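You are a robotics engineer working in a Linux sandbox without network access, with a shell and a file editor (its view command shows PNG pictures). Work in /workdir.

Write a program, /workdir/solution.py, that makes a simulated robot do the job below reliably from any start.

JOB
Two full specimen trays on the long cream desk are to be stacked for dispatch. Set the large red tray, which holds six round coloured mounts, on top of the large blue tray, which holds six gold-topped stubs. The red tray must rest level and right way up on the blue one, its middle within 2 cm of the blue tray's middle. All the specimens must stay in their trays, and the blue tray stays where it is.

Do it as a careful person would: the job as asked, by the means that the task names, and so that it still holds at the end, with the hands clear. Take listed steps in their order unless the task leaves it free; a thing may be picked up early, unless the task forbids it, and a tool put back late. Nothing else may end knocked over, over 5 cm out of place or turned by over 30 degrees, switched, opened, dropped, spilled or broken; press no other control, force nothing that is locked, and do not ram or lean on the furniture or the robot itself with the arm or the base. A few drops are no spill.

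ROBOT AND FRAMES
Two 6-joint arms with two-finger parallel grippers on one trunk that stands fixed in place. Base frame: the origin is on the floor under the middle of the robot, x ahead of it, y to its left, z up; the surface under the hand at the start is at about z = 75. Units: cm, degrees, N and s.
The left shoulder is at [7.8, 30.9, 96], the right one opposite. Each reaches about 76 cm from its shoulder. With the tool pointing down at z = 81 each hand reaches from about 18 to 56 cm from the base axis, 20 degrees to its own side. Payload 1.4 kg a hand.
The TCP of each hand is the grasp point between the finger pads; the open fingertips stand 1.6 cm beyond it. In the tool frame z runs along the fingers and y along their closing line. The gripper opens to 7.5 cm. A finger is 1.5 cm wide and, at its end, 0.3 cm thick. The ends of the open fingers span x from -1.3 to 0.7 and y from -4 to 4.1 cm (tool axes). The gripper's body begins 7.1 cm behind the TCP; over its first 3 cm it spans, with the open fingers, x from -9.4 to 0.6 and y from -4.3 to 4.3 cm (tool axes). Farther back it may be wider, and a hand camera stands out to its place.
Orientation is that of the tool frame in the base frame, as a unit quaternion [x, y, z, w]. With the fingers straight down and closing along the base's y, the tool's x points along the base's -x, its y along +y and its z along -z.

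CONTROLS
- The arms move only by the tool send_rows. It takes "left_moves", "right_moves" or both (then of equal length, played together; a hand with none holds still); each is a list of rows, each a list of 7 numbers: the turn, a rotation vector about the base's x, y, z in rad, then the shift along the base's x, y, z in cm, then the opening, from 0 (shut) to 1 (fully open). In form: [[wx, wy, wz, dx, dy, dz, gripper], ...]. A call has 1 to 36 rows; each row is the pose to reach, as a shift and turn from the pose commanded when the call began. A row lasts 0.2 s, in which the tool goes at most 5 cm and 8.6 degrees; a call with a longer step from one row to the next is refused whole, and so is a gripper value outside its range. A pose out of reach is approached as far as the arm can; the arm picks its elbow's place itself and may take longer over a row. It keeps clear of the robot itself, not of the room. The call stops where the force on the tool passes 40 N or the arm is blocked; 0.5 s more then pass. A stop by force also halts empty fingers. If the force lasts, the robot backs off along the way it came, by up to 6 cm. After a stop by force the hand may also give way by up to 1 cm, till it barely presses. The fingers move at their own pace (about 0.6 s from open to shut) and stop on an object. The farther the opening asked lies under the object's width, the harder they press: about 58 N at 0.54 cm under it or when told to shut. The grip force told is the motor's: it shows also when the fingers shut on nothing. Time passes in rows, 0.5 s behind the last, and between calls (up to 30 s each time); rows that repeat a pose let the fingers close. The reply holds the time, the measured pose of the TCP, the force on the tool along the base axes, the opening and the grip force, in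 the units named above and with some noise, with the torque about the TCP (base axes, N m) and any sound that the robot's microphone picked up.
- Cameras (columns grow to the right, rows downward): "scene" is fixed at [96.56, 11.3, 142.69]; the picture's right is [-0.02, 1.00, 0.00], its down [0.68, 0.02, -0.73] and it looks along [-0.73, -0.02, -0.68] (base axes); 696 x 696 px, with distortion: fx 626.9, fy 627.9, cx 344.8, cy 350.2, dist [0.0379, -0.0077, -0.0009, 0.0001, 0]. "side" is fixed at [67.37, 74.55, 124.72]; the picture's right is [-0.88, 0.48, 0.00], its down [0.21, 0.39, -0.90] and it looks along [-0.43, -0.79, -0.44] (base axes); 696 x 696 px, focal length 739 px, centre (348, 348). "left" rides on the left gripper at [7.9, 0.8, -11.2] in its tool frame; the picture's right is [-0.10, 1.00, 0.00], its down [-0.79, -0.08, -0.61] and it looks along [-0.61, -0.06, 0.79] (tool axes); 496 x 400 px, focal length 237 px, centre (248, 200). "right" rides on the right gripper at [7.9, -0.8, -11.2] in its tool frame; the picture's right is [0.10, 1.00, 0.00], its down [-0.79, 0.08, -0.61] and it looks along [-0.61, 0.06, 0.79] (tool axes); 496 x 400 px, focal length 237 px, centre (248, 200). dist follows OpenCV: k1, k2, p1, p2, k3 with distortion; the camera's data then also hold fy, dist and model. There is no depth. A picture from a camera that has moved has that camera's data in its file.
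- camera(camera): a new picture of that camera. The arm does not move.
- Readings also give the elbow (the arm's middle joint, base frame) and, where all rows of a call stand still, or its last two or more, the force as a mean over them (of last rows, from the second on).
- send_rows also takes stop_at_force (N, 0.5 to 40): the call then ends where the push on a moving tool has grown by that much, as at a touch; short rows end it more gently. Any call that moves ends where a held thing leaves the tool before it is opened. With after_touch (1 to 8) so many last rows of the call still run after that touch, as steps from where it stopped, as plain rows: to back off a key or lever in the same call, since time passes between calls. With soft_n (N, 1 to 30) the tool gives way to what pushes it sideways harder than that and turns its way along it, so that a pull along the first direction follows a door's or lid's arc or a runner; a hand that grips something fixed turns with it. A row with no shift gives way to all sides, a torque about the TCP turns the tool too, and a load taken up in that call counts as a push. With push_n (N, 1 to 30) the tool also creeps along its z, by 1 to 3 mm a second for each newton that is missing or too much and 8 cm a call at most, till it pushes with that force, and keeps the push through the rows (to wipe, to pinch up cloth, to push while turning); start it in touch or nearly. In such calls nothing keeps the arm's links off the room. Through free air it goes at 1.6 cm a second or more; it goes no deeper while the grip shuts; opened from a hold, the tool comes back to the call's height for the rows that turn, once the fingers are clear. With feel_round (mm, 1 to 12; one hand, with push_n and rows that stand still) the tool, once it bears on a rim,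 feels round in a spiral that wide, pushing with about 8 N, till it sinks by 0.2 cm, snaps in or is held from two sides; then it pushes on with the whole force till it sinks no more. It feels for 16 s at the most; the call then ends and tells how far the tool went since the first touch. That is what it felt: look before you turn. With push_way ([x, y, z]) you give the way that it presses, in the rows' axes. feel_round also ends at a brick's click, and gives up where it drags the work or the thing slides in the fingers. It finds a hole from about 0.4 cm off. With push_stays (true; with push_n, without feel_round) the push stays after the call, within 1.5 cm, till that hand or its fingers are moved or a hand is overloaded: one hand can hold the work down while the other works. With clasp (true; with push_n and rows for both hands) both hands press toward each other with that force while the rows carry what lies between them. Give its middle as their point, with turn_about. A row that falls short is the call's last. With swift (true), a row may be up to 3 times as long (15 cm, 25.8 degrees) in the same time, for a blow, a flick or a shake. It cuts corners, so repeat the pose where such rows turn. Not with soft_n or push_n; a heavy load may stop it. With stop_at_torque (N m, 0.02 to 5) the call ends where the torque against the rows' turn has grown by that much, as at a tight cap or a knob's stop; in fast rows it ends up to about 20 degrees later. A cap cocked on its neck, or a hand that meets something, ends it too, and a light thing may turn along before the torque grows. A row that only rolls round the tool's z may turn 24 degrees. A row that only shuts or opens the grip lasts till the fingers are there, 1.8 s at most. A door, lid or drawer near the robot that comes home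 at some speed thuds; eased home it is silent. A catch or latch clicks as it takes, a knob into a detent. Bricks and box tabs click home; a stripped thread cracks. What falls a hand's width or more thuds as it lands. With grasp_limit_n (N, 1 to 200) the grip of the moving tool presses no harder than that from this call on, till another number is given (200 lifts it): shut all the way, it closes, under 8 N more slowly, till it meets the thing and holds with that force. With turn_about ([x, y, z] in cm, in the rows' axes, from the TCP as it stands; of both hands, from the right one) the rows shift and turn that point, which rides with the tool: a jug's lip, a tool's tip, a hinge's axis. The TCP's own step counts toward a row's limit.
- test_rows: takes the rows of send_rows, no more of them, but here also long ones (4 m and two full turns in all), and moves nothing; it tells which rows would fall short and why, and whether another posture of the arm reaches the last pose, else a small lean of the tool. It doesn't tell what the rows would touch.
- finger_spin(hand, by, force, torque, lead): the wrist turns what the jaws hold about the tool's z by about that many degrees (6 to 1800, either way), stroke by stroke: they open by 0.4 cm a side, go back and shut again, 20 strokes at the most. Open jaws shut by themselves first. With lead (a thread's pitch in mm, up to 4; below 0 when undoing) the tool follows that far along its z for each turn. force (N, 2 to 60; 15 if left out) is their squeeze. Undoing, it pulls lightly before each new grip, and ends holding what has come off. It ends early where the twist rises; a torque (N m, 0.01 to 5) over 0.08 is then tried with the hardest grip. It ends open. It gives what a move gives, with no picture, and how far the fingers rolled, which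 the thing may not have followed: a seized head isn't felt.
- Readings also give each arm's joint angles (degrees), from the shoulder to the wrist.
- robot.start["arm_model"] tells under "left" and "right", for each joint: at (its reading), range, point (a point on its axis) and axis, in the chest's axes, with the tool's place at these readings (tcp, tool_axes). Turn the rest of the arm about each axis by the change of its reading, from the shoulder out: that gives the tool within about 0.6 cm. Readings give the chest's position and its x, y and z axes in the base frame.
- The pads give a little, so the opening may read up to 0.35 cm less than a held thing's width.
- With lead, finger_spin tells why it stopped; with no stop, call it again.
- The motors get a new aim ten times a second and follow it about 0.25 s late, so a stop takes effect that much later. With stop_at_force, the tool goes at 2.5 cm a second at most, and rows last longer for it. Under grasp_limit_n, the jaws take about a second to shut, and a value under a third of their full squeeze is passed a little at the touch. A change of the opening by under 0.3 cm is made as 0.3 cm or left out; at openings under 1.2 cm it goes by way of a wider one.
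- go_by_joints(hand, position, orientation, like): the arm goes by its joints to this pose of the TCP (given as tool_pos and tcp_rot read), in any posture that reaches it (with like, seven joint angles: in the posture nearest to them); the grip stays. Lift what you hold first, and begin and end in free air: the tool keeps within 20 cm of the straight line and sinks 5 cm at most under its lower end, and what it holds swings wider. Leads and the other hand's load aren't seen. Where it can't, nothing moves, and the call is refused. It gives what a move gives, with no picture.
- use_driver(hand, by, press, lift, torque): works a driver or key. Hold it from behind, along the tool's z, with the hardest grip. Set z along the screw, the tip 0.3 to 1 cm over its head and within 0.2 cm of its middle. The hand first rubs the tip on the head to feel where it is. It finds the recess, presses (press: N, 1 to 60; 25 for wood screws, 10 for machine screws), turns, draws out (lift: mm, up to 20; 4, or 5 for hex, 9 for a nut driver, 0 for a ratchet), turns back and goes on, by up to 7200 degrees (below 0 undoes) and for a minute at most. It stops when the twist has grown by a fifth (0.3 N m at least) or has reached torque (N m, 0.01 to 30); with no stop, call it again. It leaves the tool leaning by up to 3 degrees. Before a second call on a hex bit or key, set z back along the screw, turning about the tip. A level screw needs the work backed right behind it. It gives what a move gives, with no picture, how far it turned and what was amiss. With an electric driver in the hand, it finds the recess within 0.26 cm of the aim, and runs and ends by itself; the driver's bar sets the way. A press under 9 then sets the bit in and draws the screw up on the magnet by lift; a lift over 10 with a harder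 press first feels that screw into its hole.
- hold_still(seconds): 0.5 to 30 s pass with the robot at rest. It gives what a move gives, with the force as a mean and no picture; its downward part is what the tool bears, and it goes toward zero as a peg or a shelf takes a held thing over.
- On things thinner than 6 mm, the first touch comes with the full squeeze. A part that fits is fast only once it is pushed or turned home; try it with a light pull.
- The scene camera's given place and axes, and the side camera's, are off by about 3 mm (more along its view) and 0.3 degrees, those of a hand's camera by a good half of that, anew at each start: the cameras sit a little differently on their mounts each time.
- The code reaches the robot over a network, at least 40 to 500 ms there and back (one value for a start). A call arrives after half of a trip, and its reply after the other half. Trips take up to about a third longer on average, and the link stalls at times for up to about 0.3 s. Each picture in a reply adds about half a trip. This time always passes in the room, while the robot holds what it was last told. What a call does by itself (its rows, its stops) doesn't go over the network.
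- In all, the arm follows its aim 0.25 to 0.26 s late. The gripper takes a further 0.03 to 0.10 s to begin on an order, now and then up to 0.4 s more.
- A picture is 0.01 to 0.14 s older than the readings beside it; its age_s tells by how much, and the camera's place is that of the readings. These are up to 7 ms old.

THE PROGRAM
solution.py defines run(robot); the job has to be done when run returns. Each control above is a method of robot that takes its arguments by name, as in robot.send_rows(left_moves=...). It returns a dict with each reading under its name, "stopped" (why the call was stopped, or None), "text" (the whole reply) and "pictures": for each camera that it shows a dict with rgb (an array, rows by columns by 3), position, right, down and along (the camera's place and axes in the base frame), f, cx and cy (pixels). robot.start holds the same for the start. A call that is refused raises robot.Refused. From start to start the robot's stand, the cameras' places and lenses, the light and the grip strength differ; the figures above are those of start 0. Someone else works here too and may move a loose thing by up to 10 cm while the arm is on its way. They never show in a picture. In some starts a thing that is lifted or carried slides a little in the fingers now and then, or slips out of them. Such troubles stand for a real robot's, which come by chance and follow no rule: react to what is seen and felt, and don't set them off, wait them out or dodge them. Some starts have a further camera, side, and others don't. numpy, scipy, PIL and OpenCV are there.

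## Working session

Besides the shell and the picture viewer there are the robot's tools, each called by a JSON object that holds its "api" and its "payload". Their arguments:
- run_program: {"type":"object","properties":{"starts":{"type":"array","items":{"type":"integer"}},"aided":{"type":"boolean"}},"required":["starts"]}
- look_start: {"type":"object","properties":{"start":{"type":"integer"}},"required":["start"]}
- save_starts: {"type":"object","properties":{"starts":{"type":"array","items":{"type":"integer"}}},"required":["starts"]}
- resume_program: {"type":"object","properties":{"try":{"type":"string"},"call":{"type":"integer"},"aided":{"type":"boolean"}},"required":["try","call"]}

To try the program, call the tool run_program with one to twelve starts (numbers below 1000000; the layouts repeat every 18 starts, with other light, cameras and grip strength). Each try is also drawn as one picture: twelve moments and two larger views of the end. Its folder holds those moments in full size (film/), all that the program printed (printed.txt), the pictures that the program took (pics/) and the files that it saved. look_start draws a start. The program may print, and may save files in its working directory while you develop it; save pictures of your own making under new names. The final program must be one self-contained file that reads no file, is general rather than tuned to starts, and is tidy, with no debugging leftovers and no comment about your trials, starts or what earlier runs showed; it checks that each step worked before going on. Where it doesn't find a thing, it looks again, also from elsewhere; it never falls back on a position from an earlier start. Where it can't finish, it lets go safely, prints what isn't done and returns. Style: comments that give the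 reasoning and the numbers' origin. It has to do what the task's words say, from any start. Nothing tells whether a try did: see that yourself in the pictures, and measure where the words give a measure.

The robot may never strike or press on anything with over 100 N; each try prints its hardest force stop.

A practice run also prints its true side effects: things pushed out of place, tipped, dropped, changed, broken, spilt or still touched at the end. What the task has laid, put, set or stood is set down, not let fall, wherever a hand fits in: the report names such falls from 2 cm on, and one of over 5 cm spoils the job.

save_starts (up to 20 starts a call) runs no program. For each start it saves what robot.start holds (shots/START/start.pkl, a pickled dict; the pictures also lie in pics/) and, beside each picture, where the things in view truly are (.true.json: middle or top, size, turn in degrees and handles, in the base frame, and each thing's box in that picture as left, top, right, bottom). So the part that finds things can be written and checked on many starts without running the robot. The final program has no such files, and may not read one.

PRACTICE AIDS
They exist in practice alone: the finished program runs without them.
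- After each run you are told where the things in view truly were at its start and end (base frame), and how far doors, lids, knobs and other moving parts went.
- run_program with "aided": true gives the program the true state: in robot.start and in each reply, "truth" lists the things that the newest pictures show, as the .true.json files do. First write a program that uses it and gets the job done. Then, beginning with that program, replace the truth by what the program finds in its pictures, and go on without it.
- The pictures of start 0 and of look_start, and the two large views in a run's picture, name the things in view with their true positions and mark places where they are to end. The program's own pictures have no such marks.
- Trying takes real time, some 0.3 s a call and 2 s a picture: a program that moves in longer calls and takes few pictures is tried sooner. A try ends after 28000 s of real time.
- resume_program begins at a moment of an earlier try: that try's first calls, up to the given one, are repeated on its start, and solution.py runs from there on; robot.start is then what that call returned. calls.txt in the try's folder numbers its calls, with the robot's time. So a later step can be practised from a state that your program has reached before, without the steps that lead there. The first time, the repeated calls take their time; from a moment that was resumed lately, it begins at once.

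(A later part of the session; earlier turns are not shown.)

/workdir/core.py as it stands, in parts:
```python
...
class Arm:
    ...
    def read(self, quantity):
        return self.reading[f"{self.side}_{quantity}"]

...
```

```bash
cd /workdir && wc core.py && sed -n 1,330p core.py
```

```text
  808  5160 39619 core.py
"""Stack the red specimen tray on the blue one.

The trays are of one size and do not nest, so the red one has to stand on the blue
one's 3 mm rim: some 4 mm off along both sides, and it can tip in.  The hands' readings
are off by more than that.  So every step is steered by pictures: a model of the tray's
outline is fitted in all cameras at once, which gives the trays' poses and also where
the cameras and hands truly are.  One hand pinches a wall of the red tray and carries
it low and level, while the other hand's camera watches the blue tray from close by.

Lengths are in cm.  A pose is a 4 x 4 matrix in the base frame; a tray's origin is the
middle of its underside, with x along its length.  A step is a rotation vector and a
shift, both along the base's axes, as in a row of send_rows.
"""
import itertools

import cv2
import numpy as np
from numpy.linalg import inv, norm
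from scipy.spatial.transform import Rotation

DESK_Z = 75.0
# The large trays, as measured in calibrated pictures.  The foot is 1 mm smaller all
# round than the rim, and both edges are slightly rounded off.
LENGTH, WIDTH, HEIGHT, WALL, CORNER = 20.0, 14.0, 2.2, 0.3, 0.9
FOOT_INSET, FOOT_Z, RIM_Z = 0.11, 0.1, 2.15
CORNERS = np.array([[x * LENGTH / 2, y * WIDTH / 2, 0] for x in (1, -1) for y in (1, -1)])

# The fingertips reach 1.75 cm below the TCP of a leaning hand; this holds them 1.5 mm
# over the tray's floor (0.4 cm up), for the deepest grip on the wall.
GRIP_Z = 2.3
PADS = (-0.3, 0, 0.9)   # the middle of the finger ends that then lie on the wall (tool axes)
# 2.5 cm: 1.1 cm of room on each side of the wall, and clear of the mounts 2.7 cm in.
AJAR, SHUT = 0.33, 0.0
HOVER = 10.0            # from this high the hand's camera sees three walls
CARRY_Z = HEIGHT + 1.2  # clears the blue rim after a small slide, yet a fall stays short
FAST, SLOW = 24.0, 7.0  # top speeds, cm/s: in free air, and near or with the tray

# Command minus reading of the six joints, from the shoulder out: friction makes each
# trail by PLAY in the direction it moves, and the full tray (2 N) adds SAG.
PLAY = np.radians([0.2, 0.7, 0.35, 0.3, 0.25, 0.25])
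SAG = np.radians([0.0, -0.9, -0.5, -0.5, 0.0, 0.0])

HANDS = {"left": 1, "right": -1}  # the sign of y on each hand's side


class Setback(Exception):
    """This attempt has failed: let go, look, and begin again."""


class GiveUp(Exception):
    """The job cannot be taken any further."""


# ---------------------------------------------------------------- poses

def turn(x=0.0, y=0.0, z=0.0):
    """The rotation matrix of a rotation vector in degrees."""
    return Rotation.from_rotvec([x, y, z], degrees=True).as_matrix()


def pose(position=(0, 0, 0), rotation=np.eye(3)):
    matrix = np.eye(4)
    matrix[:3, :3] = Rotation.from_matrix(rotation).as_matrix()  # undoes any rounding
    matrix[:3, 3] = position
    return matrix


def apply(frame, points):
    return np.asarray(points) @ frame[:3, :3].T + frame[:3, 3]


def step_to(target, start):
    spin = Rotation.from_matrix(target[:3, :3] @ start[:3, :3].T).as_rotvec()
    return np.r_[spin, target[:3, 3] - start[:3, 3]]


def stepped(start, step):
    return pose(start[:3, 3] + step[3:], Rotation.from_rotvec(step[:3]).as_matrix() @ start[:3, :3])


def raised(frame, height):
    return pose((0, 0, height)) @ frame


def apart(a, b):
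    """The horizontal distance between two poses."""
    return norm(a[:2, 3] - b[:2, 3])


def angle(a, b):
    return np.degrees(norm(step_to(a, b)[:3]))


def tilt(tray):
    return np.degrees(np.arccos(min(tray[2, 2], 1.0)))


def on_desk(tray):
    """The level pose on the desk straight below a tray."""
    heading = np.degrees(np.arctan2(tray[1, 0], tray[0, 0]))
    return pose((*tray[:2, 3], DESK_Z), turn(z=heading))


def on_blue(place):
    """Whether a place for the red tray is on the blue one rather than on the desk."""
    return place[2, 3] > DESK_Z + HEIGHT / 2


def facing_like(place, tray):
    """A tray looks the same after half a turn: take the way round that turns it least."""
    return min((place, place @ pose(rotation=turn(z=180))), key=lambda p: angle(p, tray))


def overlap(a, b):
    """Whether two trays, seen from above, come within 1 cm of each other."""
    bounds = CORNERS[0, :2] + 1
    for one, other in ((a, b), (b, a)):
        corners = apply(inv(one) @ other, CORNERS)[:, :2]
        if np.any(corners.min(axis=0) > bounds) or np.any(corners.max(axis=0) < -bounds):
            return False
    return True


# ---------------------------------------------------------------- seeing

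def tray_outline(spacing=0.4):
    """Points round the tray's plan, anticlockwise, and their outward normals."""
    centres = np.array([(1, 1, 0), (-1, 1, 0), (-1, -1, 0), (1, -1, 0)]) * [
        LENGTH / 2 - CORNER, WIDTH / 2 - CORNER, 0]
    points, normals = [], []
    for k, (centre, following) in enumerate(zip(centres, np.roll(centres, -1, axis=0))):
        side = np.linspace(centre, following, int(norm(following - centre) / spacing))
        for core, degrees in [(centre, 22.5), (centre, 45), (centre, 67.5), *((p, 90) for p in side)]:
            normals.append(turn(z=90 * k + degrees)[:, 0])
            points.append(core + CORNER * normals[-1])
    return np.array(points), np.array(normals)


OUTLINE, OUTWARD = tray_outline()
GAMMA = 2.2  # lenses blur linear light; on the raw values, edges lie 0.4 px too far in


def is_colour(rgb, colour):
    """With the desk made neutral, its saturation is under 0.1 and a tray's near 0.7.

    The 12 grey levels keep the grain of dark pixels from counting as colour.
    """
    r, g, b = np.moveaxis(rgb, -1, 0)
    if colour == "red":
        return r - np.maximum(g, b) > 0.35 * (r + 12)
    return (b - r > 0.35 * (b + 12)) & (b - g > 0.12 * (b + 12))


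def camera_pose(picture):
    return pose(picture["position"], np.c_[picture["right"], picture["down"], picture["along"]])


class View:
    """One picture.  Its camera sits at `mount` on a hand, or is itself the `carrier`."""

    def __init__(self, picture, mount):
        self.mount = mount
        self.focal = np.array([picture["f"], picture.get("fy", picture["f"])])
        self.centre = np.array([picture["cx"], picture["cy"]]) - 0.5
        self.distortion = np.asarray(picture.get("dist", np.zeros(5)), float)
        light = cv2.GaussianBlur((picture["rgb"] / np.float32(255)) ** GAMMA, (0, 0), 0.7)
        rgb = 255 * light ** (1 / GAMMA)
        # The lighter parts are mostly desk and floor: balance the colours on them.
        some = rgb[::4, ::4].reshape(-1, 3)
        low, high = np.percentile(some[:, 1], [60, 90])
        white = np.median(some[(some[:, 1] >= low) & (some[:, 1] <= high)], axis=0)
        self.rgb = (rgb * white.mean() / white).astype(np.float32)

    def project(self, carrier, points):
        """Pixels of base-frame points; those behind the camera land far outside."""
        x, y, z = np.moveaxis(apply(inv(carrier @ self.mount), points), -1, 0)
        x, y = x / np.maximum(z, 1), y / np.maximum(z, 1)
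        k1, k2, p1, p2, k3 = self.distortion
        r2 = np.minimum(x * x + y * y, 1)
        radial = 1 + r2 * (k1 + r2 * (k2 + r2 * k3))
        bent = np.stack([x * radial + 2 * p1 * x * y + p2 * (r2 + 2 * x * x),
                         y * radial + 2 * p2 * x * y + p1 * (r2 + 2 * y * y)], axis=-1)
        return np.where(z[..., None] > 1, bent * self.focal + self.centre, -1e4).clip(-1e4, 1e4)

    def sample(self, pixels):
        """Colours at a 2-D array of pixels; black outside the picture."""
        return cv2.remap(self.rgb, pixels.astype(np.float32), None, cv2.INTER_LINEAR)

    def edges(self, carrier, tray, colour, reach):
        """Look for the tray's silhouette within `reach` pixels of where it should be.

        Gives the model points whose edge was found, that edge's pixel, its outward
        direction, and the number of points where the colour runs on beyond the reach.
        """
        eye = apply(inv(tray), (carrier @ self.mount)[:3, 3])
        # A wall that faces the camera ends the silhouette at its foot, any other at its rim.
        facing = np.sum(OUTWARD * (eye - OUTLINE), axis=1, keepdims=True) > 0
        model = np.where(facing, OUTLINE - FOOT_INSET * OUTWARD + [0, 0, FOOT_Z], OUTLINE + [0, 0, RIM_Z])
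        pixels = self.project(carrier, apply(tray, model))
        along = self.project(carrier, apply(tray, model + 0.05 * np.cross([0, 0, 1], OUTWARD))) - pixels
        outward = along[:, ::-1] * [-1, 1] / (norm(along, axis=1, keepdims=True) + 1e-9)

        # The last tray-coloured sample on each ray is the edge, which skips the specimens.
        offsets = np.arange(-reach - 4, reach + 4.1, 0.5)
        rays = self.sample(pixels[:, None] + offsets[:, None] * outward[:, None])
        last = np.max(is_colour(rays, colour) * np.arange(len(offsets)), axis=1)
        beyond = last >= len(offsets) - 8
        found = np.flatnonzero((last >= 8) & ~beyond)
        window = rays[found[:, None], last[found, None] + np.arange(-8, 9)]  # 4 px each way
        inside, outside = window[:, 2:5].mean(axis=1), window[:, 13:16].mean(axis=1)

        # The edge lies at the middle of the steepest part of the change in light.
        slope = np.einsum("ijk,ik->ij", np.diff(window ** GAMMA, axis=1)[:, 2:14], outside - inside)
        slope = np.maximum(slope - 0.5 * slope.max(axis=1, keepdims=True), 0)
        offset = offsets[last[found]] + 0.5 * slope @ (np.arange(12) - 5.5) / (slope.sum(axis=1) + 1e-9)

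        # Dark fingers and the picture's border only hide a tray; so does red over blue.
        lit = outside.max(axis=1) > 0.75 * inside.max(axis=1)
        true = lit | is_colour(outside, "blue") if colour == "red" else lit & ~is_colour(outside, "red")
        true &= is_colour(inside, colour) & (window.max(axis=2).min(axis=1) > 3)
        found, offset = found[true], offset[true, None]
        return model[found], pixels[found] + offset * outward[found], outward[found], beyond.sum()


def spread(degrees, cm):
    return np.r_[np.radians([degrees] * 3), [cm] * 3]


def spread_flat(degrees, cm):
    """For a tray that can only slide and turn on what it stands on."""
    return np.r_[np.radians([0.01, 0.01, degrees]), cm, cm, 0.005]


# The errors that the robot's description gives for a hand's reading and a fixed camera.
HAND_ERROR, CAMERA_ERROR = spread(4, 1), spread(0.3, 0.3)


class Belief:
    """The poses of cameras, hands and trays, with their joint covariance (a Kalman filter)."""

    def __init__(self, poses, covariance):
        self.poses, self.covariance = dict(poses), covariance.copy()
        self.slots = {name: slice(6 * k, 6 * k + 6) for k, name in enumerate(poses)}

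    def copy(self):
        return Belief(self.poses, self.covariance)

    def loosen(self, name, sigma):
        """Allow for a further unknown move of about sigma."""
        self.covariance[self.slots[name], self.slots[name]] += np.diag(sigma ** 2)

    def fitted(self, views, colour):
        """The belief after fitting one tray's outline in all views, coarse to fine.

        32 px covers a hand that is 6 degrees and 1 cm off.  Edges are good to 0.2 px but
        neighbours share their errors, so each counts as good to 1 px.
        """
        new, prior = self.copy(), inv(self.covariance)
        for reach in (32, 24, 16, 8, 4, 4):
            edges = {name: view.edges(new.poses[name], new.poses[colour], colour, reach)
                     for name, view in views.items()}
            for _ in range(4):
                information = prior.copy()
                gradient = prior @ np.concatenate([step_to(new.poses[n], self.poses[n]) for n in self.poses])
                for name, (model, pixels, outward, _) in edges.items():
                    carrier, tray = new.poses[name], new.poses[colour]
                    points = apply(tray, model)
                    miss, *nudged = (
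                        np.sum((views[name].project(carrier, points + d) - pixels) * outward, axis=1)
                        for d in np.r_[np.zeros((1, 3)), 0.01 * np.eye(3)])
                    rate = (np.array(nudged) - miss).T / 0.01
                    jacobian = np.zeros((len(miss), len(prior)))
                    jacobian[:, self.slots[colour]] = np.c_[np.cross(points - tray[:3, 3], rate), rate]
                    jacobian[:, self.slots[name]] = -np.c_[np.cross(points - carrier[:3, 3], rate), rate]
                    weight = 1 / (1 + (4 * miss / reach) ** 2) ** 2  # stray edges fade out
                    information += jacobian.T @ (jacobian * weight[:, None])
                    gradient += jacobian.T @ (weight * miss)
                change = -np.linalg.solve(information, gradient)
                new.poses = {n: stepped(p, change[self.slots[n]]) for n, p in new.poses.items()}
        new.covariance = inv(information)
        return new

    def evidence(self, views, colour):
        """For each view, the number of outline points that agree and that disagree."""
        counts = {}
        for name, view in views.items():
            model, pixels, _, beyond = view.edges(self.poses[name], self.poses[colour], colour, 6)
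            miss = norm(view.project(self.poses[name], apply(self.poses[colour], model)) - pixels, axis=1)
            counts[name] = np.array([np.sum(miss < 1), np.sum(miss > 2) + beyond])
        return counts

    def guesses(self, views, colour, height):
        """The three likeliest poses of a tray `height` over the desk, within the arms' range.

        The pictures are laid onto the plane through the tray's middle, and a rectangle of
        the large trays' size is matched there, so small things of the same colour lose.
        """
        cell = 0.5
        x, y = np.meshgrid(np.arange(5, 95, cell), np.arange(-60, 60, cell))
        plane = np.stack([x, y, np.full_like(x, DESK_Z + height + HEIGHT / 2)], axis=-1)
        votes = np.zeros(x.shape, np.float32)
        for name, view in views.items():
            rgb = view.sample(view.project(self.poses[name], plane))
            hit = is_colour(rgb, colour)
            if hit.any():  # light pixels speak against; dark ones may be the robot in front
                votes += np.where(hit, 1.0, -1.0 * (rgb.max(axis=-1) > np.median(rgb[hit].max(axis=-1))))
        u, v = np.meshgrid(*[np.arange(-16, 16.1, cell)] * 2)
        headings, scores = np.arange(0, 180, 5), []
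        for c, s in zip(np.cos(np.radians(headings)), np.sin(np.radians(headings))):
            out = np.maximum(abs(c * u + s * v) - LENGTH / 2, abs(c * v - s * u) - WIDTH / 2)
            shape = np.where(out < 0, 1.0, -0.3 * ((out > 1) & (out < 3)))
            scores.append(cv2.filter2D(votes, -1, shape, borderType=cv2.BORDER_CONSTANT))
        score, best = np.max(scores, axis=0), np.argmax(scores, axis=0)
        for _ in range(3):
            at = np.unravel_index(score.argmax(), score.shape)
            if score[at] * cell ** 2 < 0.25 * LENGTH * WIDTH:
                return
            yield pose((x[at], y[at], DESK_Z + height), turn(z=headings[best[at]]))
            score[np.hypot(x - x[at], y - y[at]) < WIDTH / 2] = 0


def convincing(counts, least):
    """A whole outline has 162 points."""
    agree, disagree = counts
    return agree >= least and disagree <= 0.25 * agree


# ---------------------------------------------------------------- moving

class Arm:
```

```bash
cd /workdir && sed -n 330,800p core.py
```

```text
class Arm:
    """One arm's kinematics, and moves that make up for the friction in its joints."""

    def __init__(self, robot, side):
        self.robot, self.side, self.reading = robot, side, robot.start
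        model = robot.start["arm_model"][side]
        chest = pose(robot.start["chest position"], np.array(robot.start["chest axes"]).T)
        self.real = norm(model["axis"], axis=1) > 0.5  # one of the seven entries is a blank
        self.home = np.radians(model["at"])[self.real]
        self.low, self.high = np.radians(model["range"])[self.real].T
        self.pivots = apply(chest, model["point"])[self.real]
        self.axes = np.array(model["axis"])[self.real] @ chest[:3, :3].T
        self.home_tool = chest @ pose(model["tcp"], np.array(model["tool_axes"]).T)
        self.slack = np.zeros(6)  # where in its play each joint stands

    def read(self, quantity):
        return self.reading[f"{self.side}_{quantity}"]

    def joints(self):
        return np.radians(self.read("joint angles"))[self.real]

    def tool(self):
        """The TCP's pose as the motors tell it."""
        return pose(self.read("tool_pos"), Rotation.from_quat(self.read("tcp_rot")).as_matrix())

    def forward(self, joints):
        """The tool's pose and the Jacobian at these joint angles."""
        link, pivots, axes = np.eye(4), [], []
        spins = Rotation.from_rotvec(self.axes * (joints - self.home)[:, None]).as_matrix()
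        for spin, pivot, axis in zip(spins, self.pivots, self.axes):
            pivots.append(apply(link, pivot))
            axes.append(link[:3, :3] @ axis)
            link = link @ np.r_[np.c_[spin, pivot - spin @ pivot], [[0, 0, 0, 1]]]
        tool = link @ self.home_tool
        return tool, np.c_[axes, np.cross(axes, tool[:3, 3] - pivots)].T

    def solve(self, target, joints, margin=0.0):
        """Joint angles for a pose, `margin` degrees inside their range, and the miss in cm."""
        low, high = self.low + np.radians(margin), self.high - np.radians(margin)
        low[2] += np.radians(3 * margin)  # a nearly straight elbow has no reach in hand
        scale = np.array([20, 20, 20, 1, 1, 1])  # a turn counts as at 20 cm from the TCP
        for _ in range(40):
            joints = joints.clip(low, high)
            tool, jacobian = self.forward(joints)
            miss, jacobian = scale * step_to(target, tool), scale[:, None] * jacobian
            if norm(miss) < 0.005:
                break
            free = np.ones(6, bool)
            for _ in range(2):  # again without the joints that stand against their limits
                change = np.linalg.solve((jacobian * free).T @ (jacobian * free) + np.eye(6),
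                                         (jacobian * free).T @ miss)
                free &= np.where(change > 0, joints < high, joints > low)
            joints = joints + change * min(1, 0.4 / (abs(change).max() + 1e-9))
        return joints.clip(low, high), norm(miss)

    def posture(self, target, margin=0.0):
        """The elbow-up joint angles that come nearest to a pose, and the miss in cm."""
        outward = target[:3, 3] - self.pivots[0]
        swing = np.arctan2(outward[1], outward[0]) * self.axes[0, 2]
        seeds = [np.r_[swing, np.radians([30, 90, 60, 90, roll])] for roll in (-60, 60)]
        return min((self.solve(target, seed, margin) for seed in seeds), key=lambda found: found[1])

    def move(self, change, opening, speed, extra=0.0):
        """Turn the joints by `change`, easing in and out.  True if nothing stopped it.

        A joint that reverses is first led through its play (in part only, for a change
        under 0.4 degrees, or it would hunt); `extra` is added early in the same way.
        """
        lead = (np.sign(change) * PLAY - self.slack) * np.minimum(abs(change) / np.radians(0.4), 1)
        self.slack = (self.slack + lead + change).clip(-PLAY, PLAY)
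        joints = self.joints()
        start = self.forward(joints)[0]
        # More rows, until none is too long; a turn counts as at 35 cm (8.2 degrees in 5 cm).
        for count in range(3, 36):
            shares = (1 - np.cos(np.linspace(0, np.pi, count + 1))) / 2
            path = [self.forward(joints + s * change + min(3 * s, 1) * (lead + extra))[0] for s in shares]
            steps = np.array([step_to(b, a) for a, b in zip(path, path[1:])])
            if max(35 * norm(steps[:, :3], axis=1).max(), norm(steps[:, 3:], axis=1).max()) < 0.2 * speed:
                break
        return self.send([[*step_to(at, start).tolist(), opening] for at in path[1:] + path[-1:]])

    def send(self, rows, **options):
        self.reading = self.robot.send_rows(**{f"{self.side}_moves": rows}, **options)
        return not self.reading["stopped"]


# ---------------------------------------------------------------- the job

def wall_spot(wall, along):
    """A frame on the rim of a wall (0 to 3), with x along the wall and y into the tray."""
    out = (WIDTH if wall % 2 else LENGTH) / 2 - WALL / 2
    return pose(rotation=turn(z=90 * wall)) @ pose((out, along, HEIGHT), turn(z=90))


def wall_grip(spot, flip, lean):
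    """The tool's pose in the tray's frame when it pinches a spot from above.

    It may lean within the wall's plane for more reach; a negative lean lowers the camera.
    The middle of the pads goes on the spot, so that a tray that slides does not also swing.
    """
    down = turn(z=180 * flip) @ turn(y=180 + lean)
    return wall_spot(*spot) @ pose((-down[0] @ PADS, 0, GRIP_Z - HEIGHT), down)


class Job:
    def __init__(self, robot):
        self.robot = robot
        self.arms = {side: Arm(robot, side) for side in HANDS}
        poses, self.mounts = {}, {}
        for name, picture in robot.start["pictures"].items():
            poses[name] = self.arms[name].tool() if name in HANDS else camera_pose(picture)
            self.mounts[name] = inv(poses[name]) @ camera_pose(picture)
        sigmas = [HAND_ERROR if name in HANDS else CAMERA_ERROR for name in poses]
        self.belief = Belief({**poses, "blue": pose(), "red": pose()},
                             np.diag(np.concatenate(sigmas + [spread(0.05, 0.03)] * 2) ** 2))
        self.known = set()     # the trays found so far
        self.views = {}        # the newest pictures
        self.seeing = set()    # the cameras in which the red tray was last made out
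        self.parked = set()    # the hands that stand aside and watch
        self.holder = None     # the hand that is shut on the tray
        self.touched = False   # whether the red tray may have left the desk's surface
        self.failures = []     # grips that could not be taken
        self.spare = 6         # degrees kept in hand at each joint, for the readings' error

    @property
    def red(self):
        return self.belief.poses["red"]

    @property
    def blue(self):
        return self.belief.poses["blue"]

    # -------- looking

    def look(self):
        """Take new pictures and update the belief.  True if both trays' poses are known."""
        self.views = {name: View(self.robot.camera(camera=name)["pictures"][name], mount)
                      for name, mount in self.mounts.items()}
        for side in HANDS:
            self.belief.loosen(side, spread(0.02, 0.01))
        seen = self.locate("red")
        self.locate("blue")  # it may be all but hidden by the red one; then it stays as known
        return seen and "blue" in self.known

    def locate(self, colour):
        """Fit a tray where it is expected; unless that fits cleanly, try its rivals too.

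        A tray pushed along its length still agrees along both sides, so a passable fit is
        not enough.  A rival has to be better by 15 points, the length of 6 cm of edge.
        """
        best = 0
        for candidate in self.candidates(colour):
            fit = candidate.fitted(self.views, colour)
            counts = fit.evidence(self.views, colour)
            # Other things of the same colour can mislead a camera; the rest do without it.
            trusted = {name: self.views[name] for name, (agree, disagree) in counts.items()
                       if disagree <= 10 + 0.3 * agree}
            if 0 < len(trusted) < len(self.views):
                fit = candidate.fitted(trusted, colour)
                counts = fit.evidence(self.views, colour)
            agree, disagree = sum(counts.values())
            passable = trusted and convincing(sum(counts[name] for name in trusted), 60)
            if passable and agree - disagree > best + 15:
                best, found = agree - disagree, (fit, counts)
                if disagree <= 4 + 0.03 * agree:
                    break
        if best:
            self.belief, counts = found
            self.known.add(colour)
            if colour == "red":
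                self.seeing = {name for name in counts if convincing(counts[name], 30)}
        return best > 0

    def candidates(self, colour):
        """Beliefs to start a fit from, the likeliest first."""
        free = colour == "red" and self.touched
        if colour in self.known:
            candidate = self.belief.copy()
            candidate.loosen(colour, spread(3, 1) if free else spread_flat(2, 0.5))
            yield candidate
            if colour == "red":  # or it is the hands that have been lost track of
                for side, arm in self.arms.items():
                    candidate.poses[side] = arm.tool()
                    candidate.loosen(side, HAND_ERROR)
                yield candidate
        for height in (0, HEIGHT, CARRY_Z) if free else (0,):
            for guess in self.belief.guesses(self.views, colour, height):
                candidate = self.belief.copy()
                candidate.poses[colour] = facing_like(guess, self.belief.poses[colour])
                candidate.loosen(colour, spread(10, 3) if free else spread_flat(10, 3))
                yield candidate

    def search(self):
        """Look; if need be with the hands aside and their cameras on other parts of the desk."""
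        if self.look():
            return
        for spot in ((45, 0), (55, 20), (45, -25), (65, -5), (30, 0)):
            for side in HANDS:
                self.park(side, spot)
            self.parked.clear()
            if self.look():
                return
        raise GiveUp("the two trays are not both in sight")

    # -------- moving the hands

    def move(self, side, change, opening, speed, extra=0.0):
        """Move an arm's joints and carry the belief along with the readings."""
        arm, poses = self.arms[side], self.belief.poses
        before = arm.tool()
        done = arm.move(change, opening, speed, extra)
        step = step_to(arm.tool(), before)
        hand = stepped(poses[side], step)
        if self.holder == side:
            poses["red"] = hand @ inv(poses[side]) @ poses["red"]
        poses[side] = hand
        # The readings' error drifts with the posture, by about 1.5 degrees over 30 cm.
        way = norm(step[3:]) + 20 * norm(step[:3])
        self.belief.loosen(side, spread(0.2 + 0.04 * way, 0.05 + 0.02 * way))
        self.parked.discard(side)
        return done

    def shift(self, side, target, opening, extra=0.0):
        """A short, slow move of the hand to a true pose, or as near as it gets."""
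        arm = self.arms[side]
        model = stepped(arm.forward(arm.joints())[0], step_to(target, self.belief.poses[side]))
        return self.move(side, arm.solve(model, arm.joints())[0] - arm.joints(), opening, SLOW, extra)

    def travel(self, side, target, opening):
        """A long move through free air, in legs of at most 60 degrees at any joint."""
        arm = self.arms[side]
        joints = arm.posture(target, 3)[0]
        legs = int(np.degrees(abs(joints - arm.joints()).max()) // 60) + 1
        return all(self.move(side, (joints - arm.joints()) / remaining, opening, FAST)
                   for remaining in range(legs, 0, -1))

    def park(self, side, spot):
        """Stand a hand aside, 20 cm over the desk, with its camera on a spot (x, y).

        The spot is put 20 degrees off the fingers' line, in the half of the picture that
        the gripper leaves free.  26 cm to the side keeps clear of the other hand there.
        """
        sign = HANDS[side]
        aside = sign * np.clip(sign * spot[1] + 26, 32, 44)
        eye = np.array([np.clip(spot[0] - 10, 20, 35), aside, DESK_Z + 30])
        ray = np.r_[spot, DESK_Z] - eye
        across = np.cross([1, 0, 0], ray)
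        axes = np.c_[np.cross(across, ray), across, ray]
        rotation = axes / norm(axes, axis=0) @ turn(y=20)
        if self.travel(side, pose(eye - rotation @ self.mounts[side][:3, 3], rotation), 1.0):
            self.parked.add(side)

    def back_off(self, side):
        """Open, and draw the fingers up out of the tray."""
        self.holder = None
        self.move(side, np.zeros(6), AJAR, SLOW)
        clear = raised(self.belief.poses[side], 5)
        for _ in range(3):  # an arm that was pressing down first gives up that press
            self.shift(side, clear, AJAR)
            if self.belief.poses[side][2, 3] > clear[2, 3] - 1:
                return

    # -------- choosing the grip

    def goal(self):
        """The red tray's pose when it stands square on the blue one."""
        return facing_like(raised(self.blue, HEIGHT), self.red)

    def crowded(self, spot):
        """Whether a mount or the blue tray stands where a finger has to go."""
        rim = self.red @ wall_spot(*spot)
        x, y = np.meshgrid(np.linspace(-1.4, 1.4, 8), np.linspace(0.6, 1.9, 5))
        # The mounts' tops are level with the rim: there, free room shows all red in some view.
        inner = apply(rim, np.stack([x, y, 0 * x], axis=-1))
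        free = any(is_colour(view.sample(view.project(self.belief.poses[name], inner)), "red").all()
                   for name, view in self.views.items() if name in self.seeing)
        tips = apply(inv(self.blue) @ rim, np.stack([x, 0.4 - y, 0 * x - 1.65], axis=-1))
        return not free or np.all(abs(tips) < [LENGTH / 2 + 0.2, WIDTH / 2 + 0.2, HEIGHT], axis=-1).any()

    def plan(self):
        """The hand, the grip and the place to take the tray to.

        The middle of a long wall is best, as the weight has least lever there, and the near
        one of the two, as a stretched arm steers poorly.  If no grip reaches both trays,
        the red one is first set down in line with the blue one.
        """
        def cost(spot):
            """In cm of lever; an offset along the wall counts extra, as it twists the pinch."""
            rim = wall_spot(*spot)
            return (norm(rim[:2, 3]) + 0.7 * abs(spot[1]) + 0.2 * norm((self.red @ rim)[:2, 3])
                    + 10 * self.crowded(spot) + 2 * self.failures.count(spot))

        spots = sorted(itertools.product(range(4), (0, -2, 2, -4, 4)), key=cost)
        end = np.sign((inv(self.goal()) @ self.red)[0, 3])
        beside = raised(self.goal(), -HEIGHT) @ pose((end * (LENGTH + 7), 0, 0))
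        for some, place in itertools.product((spots[:10], spots[10:]), (self.goal(), beside)):
            if place is beside and apart(place, self.red) < 2:
                continue
            for spot, lean, side in itertools.product(some, (-20, -10, -30, 0, 15), HANDS):
                grips = [wall_grip(spot, flip, lean) for flip in (0, 1)]
                for grip in sorted(grips, key=lambda g: angle(self.red @ g, self.belief.poses[side])):
                    if self.reaches(self.arms[side], grip, place):
                        return side, spot, grip, place
        raise GiveUp("no hand reaches the red tray")

    def reaches(self, arm, grip, place):
        """Whether one posture serves all the way."""
        first, last = on_desk(self.red), on_desk(place)
        joints, miss = arm.posture(self.red @ grip, self.spare)
        # For the first look from above, a pose 3 cm or 9 degrees off will do.
        if miss > 0.1 or arm.solve(raised(self.red @ grip, HOVER), joints, 3)[1] > 3:
            return False
        for share in (0, 0.5, 1):
            tray = raised(stepped(first, share * step_to(last, first)), CARRY_Z)
            joints, miss = arm.solve(tray @ grip, joints, self.spare)
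            if miss > 0.1:
                return False
        return True

    # -------- taking, carrying and setting down

    def watch(self, side, planned):
        """Look on the way to the red tray, which should still lie as planned."""
        if not (self.look() and side in self.seeing):
            raise Setback("the hand's camera does not show the red tray")
        if apart(self.red, planned) > 1.5 or angle(self.red, planned) > 8:
            self.failures.clear()
            raise Setback("the red tray has been moved")

    def take(self, side, spot, grip):
        """Bring the fingers down astride the wall and shut them."""
        planned = self.red
        self.failures.append(spot)  # until it has worked
        for other in HANDS.keys() - self.parked - {side}:
            self.park(other, self.blue[:2, 3])
        if not self.travel(side, raised(planned @ grip, HOVER), AJAR):
            raise Setback("the arm was stopped on its way")
        self.watch(side, planned)
        # The fingertips pass the rim 1.6 cm over the grip; by then they must be astride the wall.
        for height in (5.5, 2.6, 0.9, 0.0):
            for attempt in range(3):
                if not self.shift(side, self.red @ raised(grip, height), AJAR):
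                    raise Setback("the fingers met something on their way down")
                self.watch(side, planned)
                hand = self.belief.poses[side]
                along, across, over = (inv(wall_spot(*spot)) @ (inv(self.red) @ hand - grip))[:3, 3]
                astride = abs(along) < 0.8 and abs(across) < 0.4 and angle(hand, self.red @ grip) < 2.5
                # For the full depth push once more, but no further: the hand's camera is
                # some 2 mm off its mount, so the tips may be on the tray's floor already.
                slack = 0.15 if height == 0 and attempt == 0 else 0.7
                if (astride or height > 3) and over < height + slack:
                    break
            else:
                raise Setback("the fingers did not get astride the wall")
        self.touched = True
        self.arms[side].send([[0, 0, 0, 0, 0, 0, SHUT]] * 4)
        # On the 3 mm wall the opening reads about 0.25 cm: none is a miss, more is a mount.
        if not 0.1 < self.arms[side].read("opening") < 0.7:
            raise Setback("the fingers did not shut on the wall")
        self.holder = side
        self.failures.pop()

    def steer(self, target, extra=0.0):
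        """Move the held tray towards a pose, and see that it is still in the fingers."""
        side = self.holder
        self.shift(side, target @ inv(self.red) @ self.belief.poses[side], SHUT, extra)
        if self.arms[side].read("opening") < 0.1:
            raise Setback("the red tray has slipped out of the fingers")
        if not (self.look() or self.look()):
            raise GiveUp("the red tray was lost from sight")

    def grip_depth(self):
        """How far the fingertips reach down the wall: 1.65 cm in a fresh grip."""
        return HEIGHT + 1.75 - (inv(self.red) @ self.belief.poses[self.holder])[2, 3]

    def stride(self, here, way):
        """The share of the way to go before the next look: at most 9 cm and 25 degrees.

        The weight tips the wrist, and the tray may slide.  So it goes on only while all
        its corners are clear of the blue rim, and is looked at again just short of that rim.
        """
        if apply(self.red, CORNERS)[:, 2].min() < DESK_Z + HEIGHT + 0.5:
            return 0
        share = 1 / np.ceil(max(norm(way[3:]) / 9, np.degrees(norm(way[:3])) / 25))
        if not overlap(here, self.blue):
            short = max(s for s in np.linspace(0, share, 19) if not overlap(stepped(here, s * way), self.blue))
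            if short * norm(way[3:]) > 1.5:
                return short
        return share

    def carry(self, place):
        """Lift the tray and take it over a place.  Gives where to set it down."""
        origin = on_desk(self.red)
        self.steer(raised(origin, CARRY_Z), SAG)
        for count in range(24):  # 35 cm take about 7 steps
            here = on_desk(self.red)
            if count == 14 and not overlap(origin, self.blue):
                print("This grip does not reach; putting the red tray back for another.")
                self.spare += 4
                place = origin
            elif on_blue(place):
                place = self.goal()
            way = step_to(on_desk(place), here)
            if norm(way[3:]) < 1 and np.degrees(norm(way[:3])) < 3:
                return place
            # With half of the grip gone, take a new one while there is bare desk below.
            if self.grip_depth() < 0.8 and not overlap(here, self.blue):
                print("The red tray has slid in the fingers; setting it down for a new grip.")
                return here
            self.steer(raised(stepped(here, self.stride(here, way) * way), CARRY_Z))
        raise GiveUp("the red tray could not be carried to the blue one")

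    def gap(self, place):
        """How high the red tray's highest corner is over a place."""
        return apply(inv(place) @ self.red, CORNERS)[:, 2].max()

    def set_down(self, place):
        """Line the tray up 5 mm over its place, then lower it until it stands on all sides."""
        stacking = on_blue(place)
        for _ in range(3):
            for _ in range(5):
                place = self.goal() if stacking else place
                self.steer(raised(place, 0.55))
                # 1.7 mm and 1 degree are about what the joints' play lets the arm be steered to.
                lined_up = apart(self.red, place) < 0.17 and angle(self.red, place) < 1
                if not stacking or (lined_up and self.gap(place) < 1):
                    break
            for _ in range(4):
                # Aiming 2 mm too low costs the soft arm under 1 N and makes sure of the touch.
                self.steer(raised(place, -0.2))
                if self.gap(place) < 0.2:
                    break
            if not stacking or self.stacked(0.3):
                return

    def stacked(self, within):
        """Level on the blue rim: a tray that has tipped in leans by 5 degrees or more."""
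        rise = self.red[2, 3] - self.blue[2, 3]
        return apart(self.red, self.blue) < within and abs(rise - HEIGHT) < 0.3 and tilt(self.red) < 2

    def let_go_safely(self):
        """Lower what is held by feel, 6 cm at most, and open."""
        side = self.holder
        if side:
            rows = [[0, 0, 0, 0, 0, -0.3 * k, SHUT] for k in range(1, 21)]
            self.arms[side].send(rows, stop_at_force=7)  # above the joints' friction along z
            self.back_off(side)

    def do(self):
        """Stack the trays, beginning again from wherever the red one lies after a setback."""
        self.search()
        for _ in range(12):
            side, spot, grip, place = self.plan()
            try:
                self.take(side, spot, grip)
                self.set_down(self.carry(place))
            except Setback as reason:
                print(f"Beginning again, as {reason}.")
            self.back_off(side)
            self.search()
            # Up to 4 mm off, two opposite walls carry it; by 5 mm it is worth another go.
            if self.stacked(0.5):
                self.park(side, self.blue[:2, 3])
                self.search()
                if self.stacked(0.5):
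                    return
        if not self.stacked(2.0):
            raise GiveUp("the red tray did not come to rest level on the blue one")


def run(robot):
```

```bash
cd /workdir && sed -n 798,810p core.py && cp core.py solution.py && python3 -c "import ast;ast.parse(open('solution.py').read());print('ok')" && grep -n "open(\|truth\|FAULT\|pickle" solution.py
```

```text
def run(robot):
    job = Job(robot)
    try:
        job.do()
        print(f"Done: the red tray rests on the blue one, {apart(job.red, job.blue):.2f} cm off its middle "
              f"and level to {tilt(job.red):.1f} degrees.")
    except (GiveUp, robot.Refused) as reason:
        job.let_go_safely()
        print(f"Not done: the trays are not stacked, as {reason}.")
ok
```

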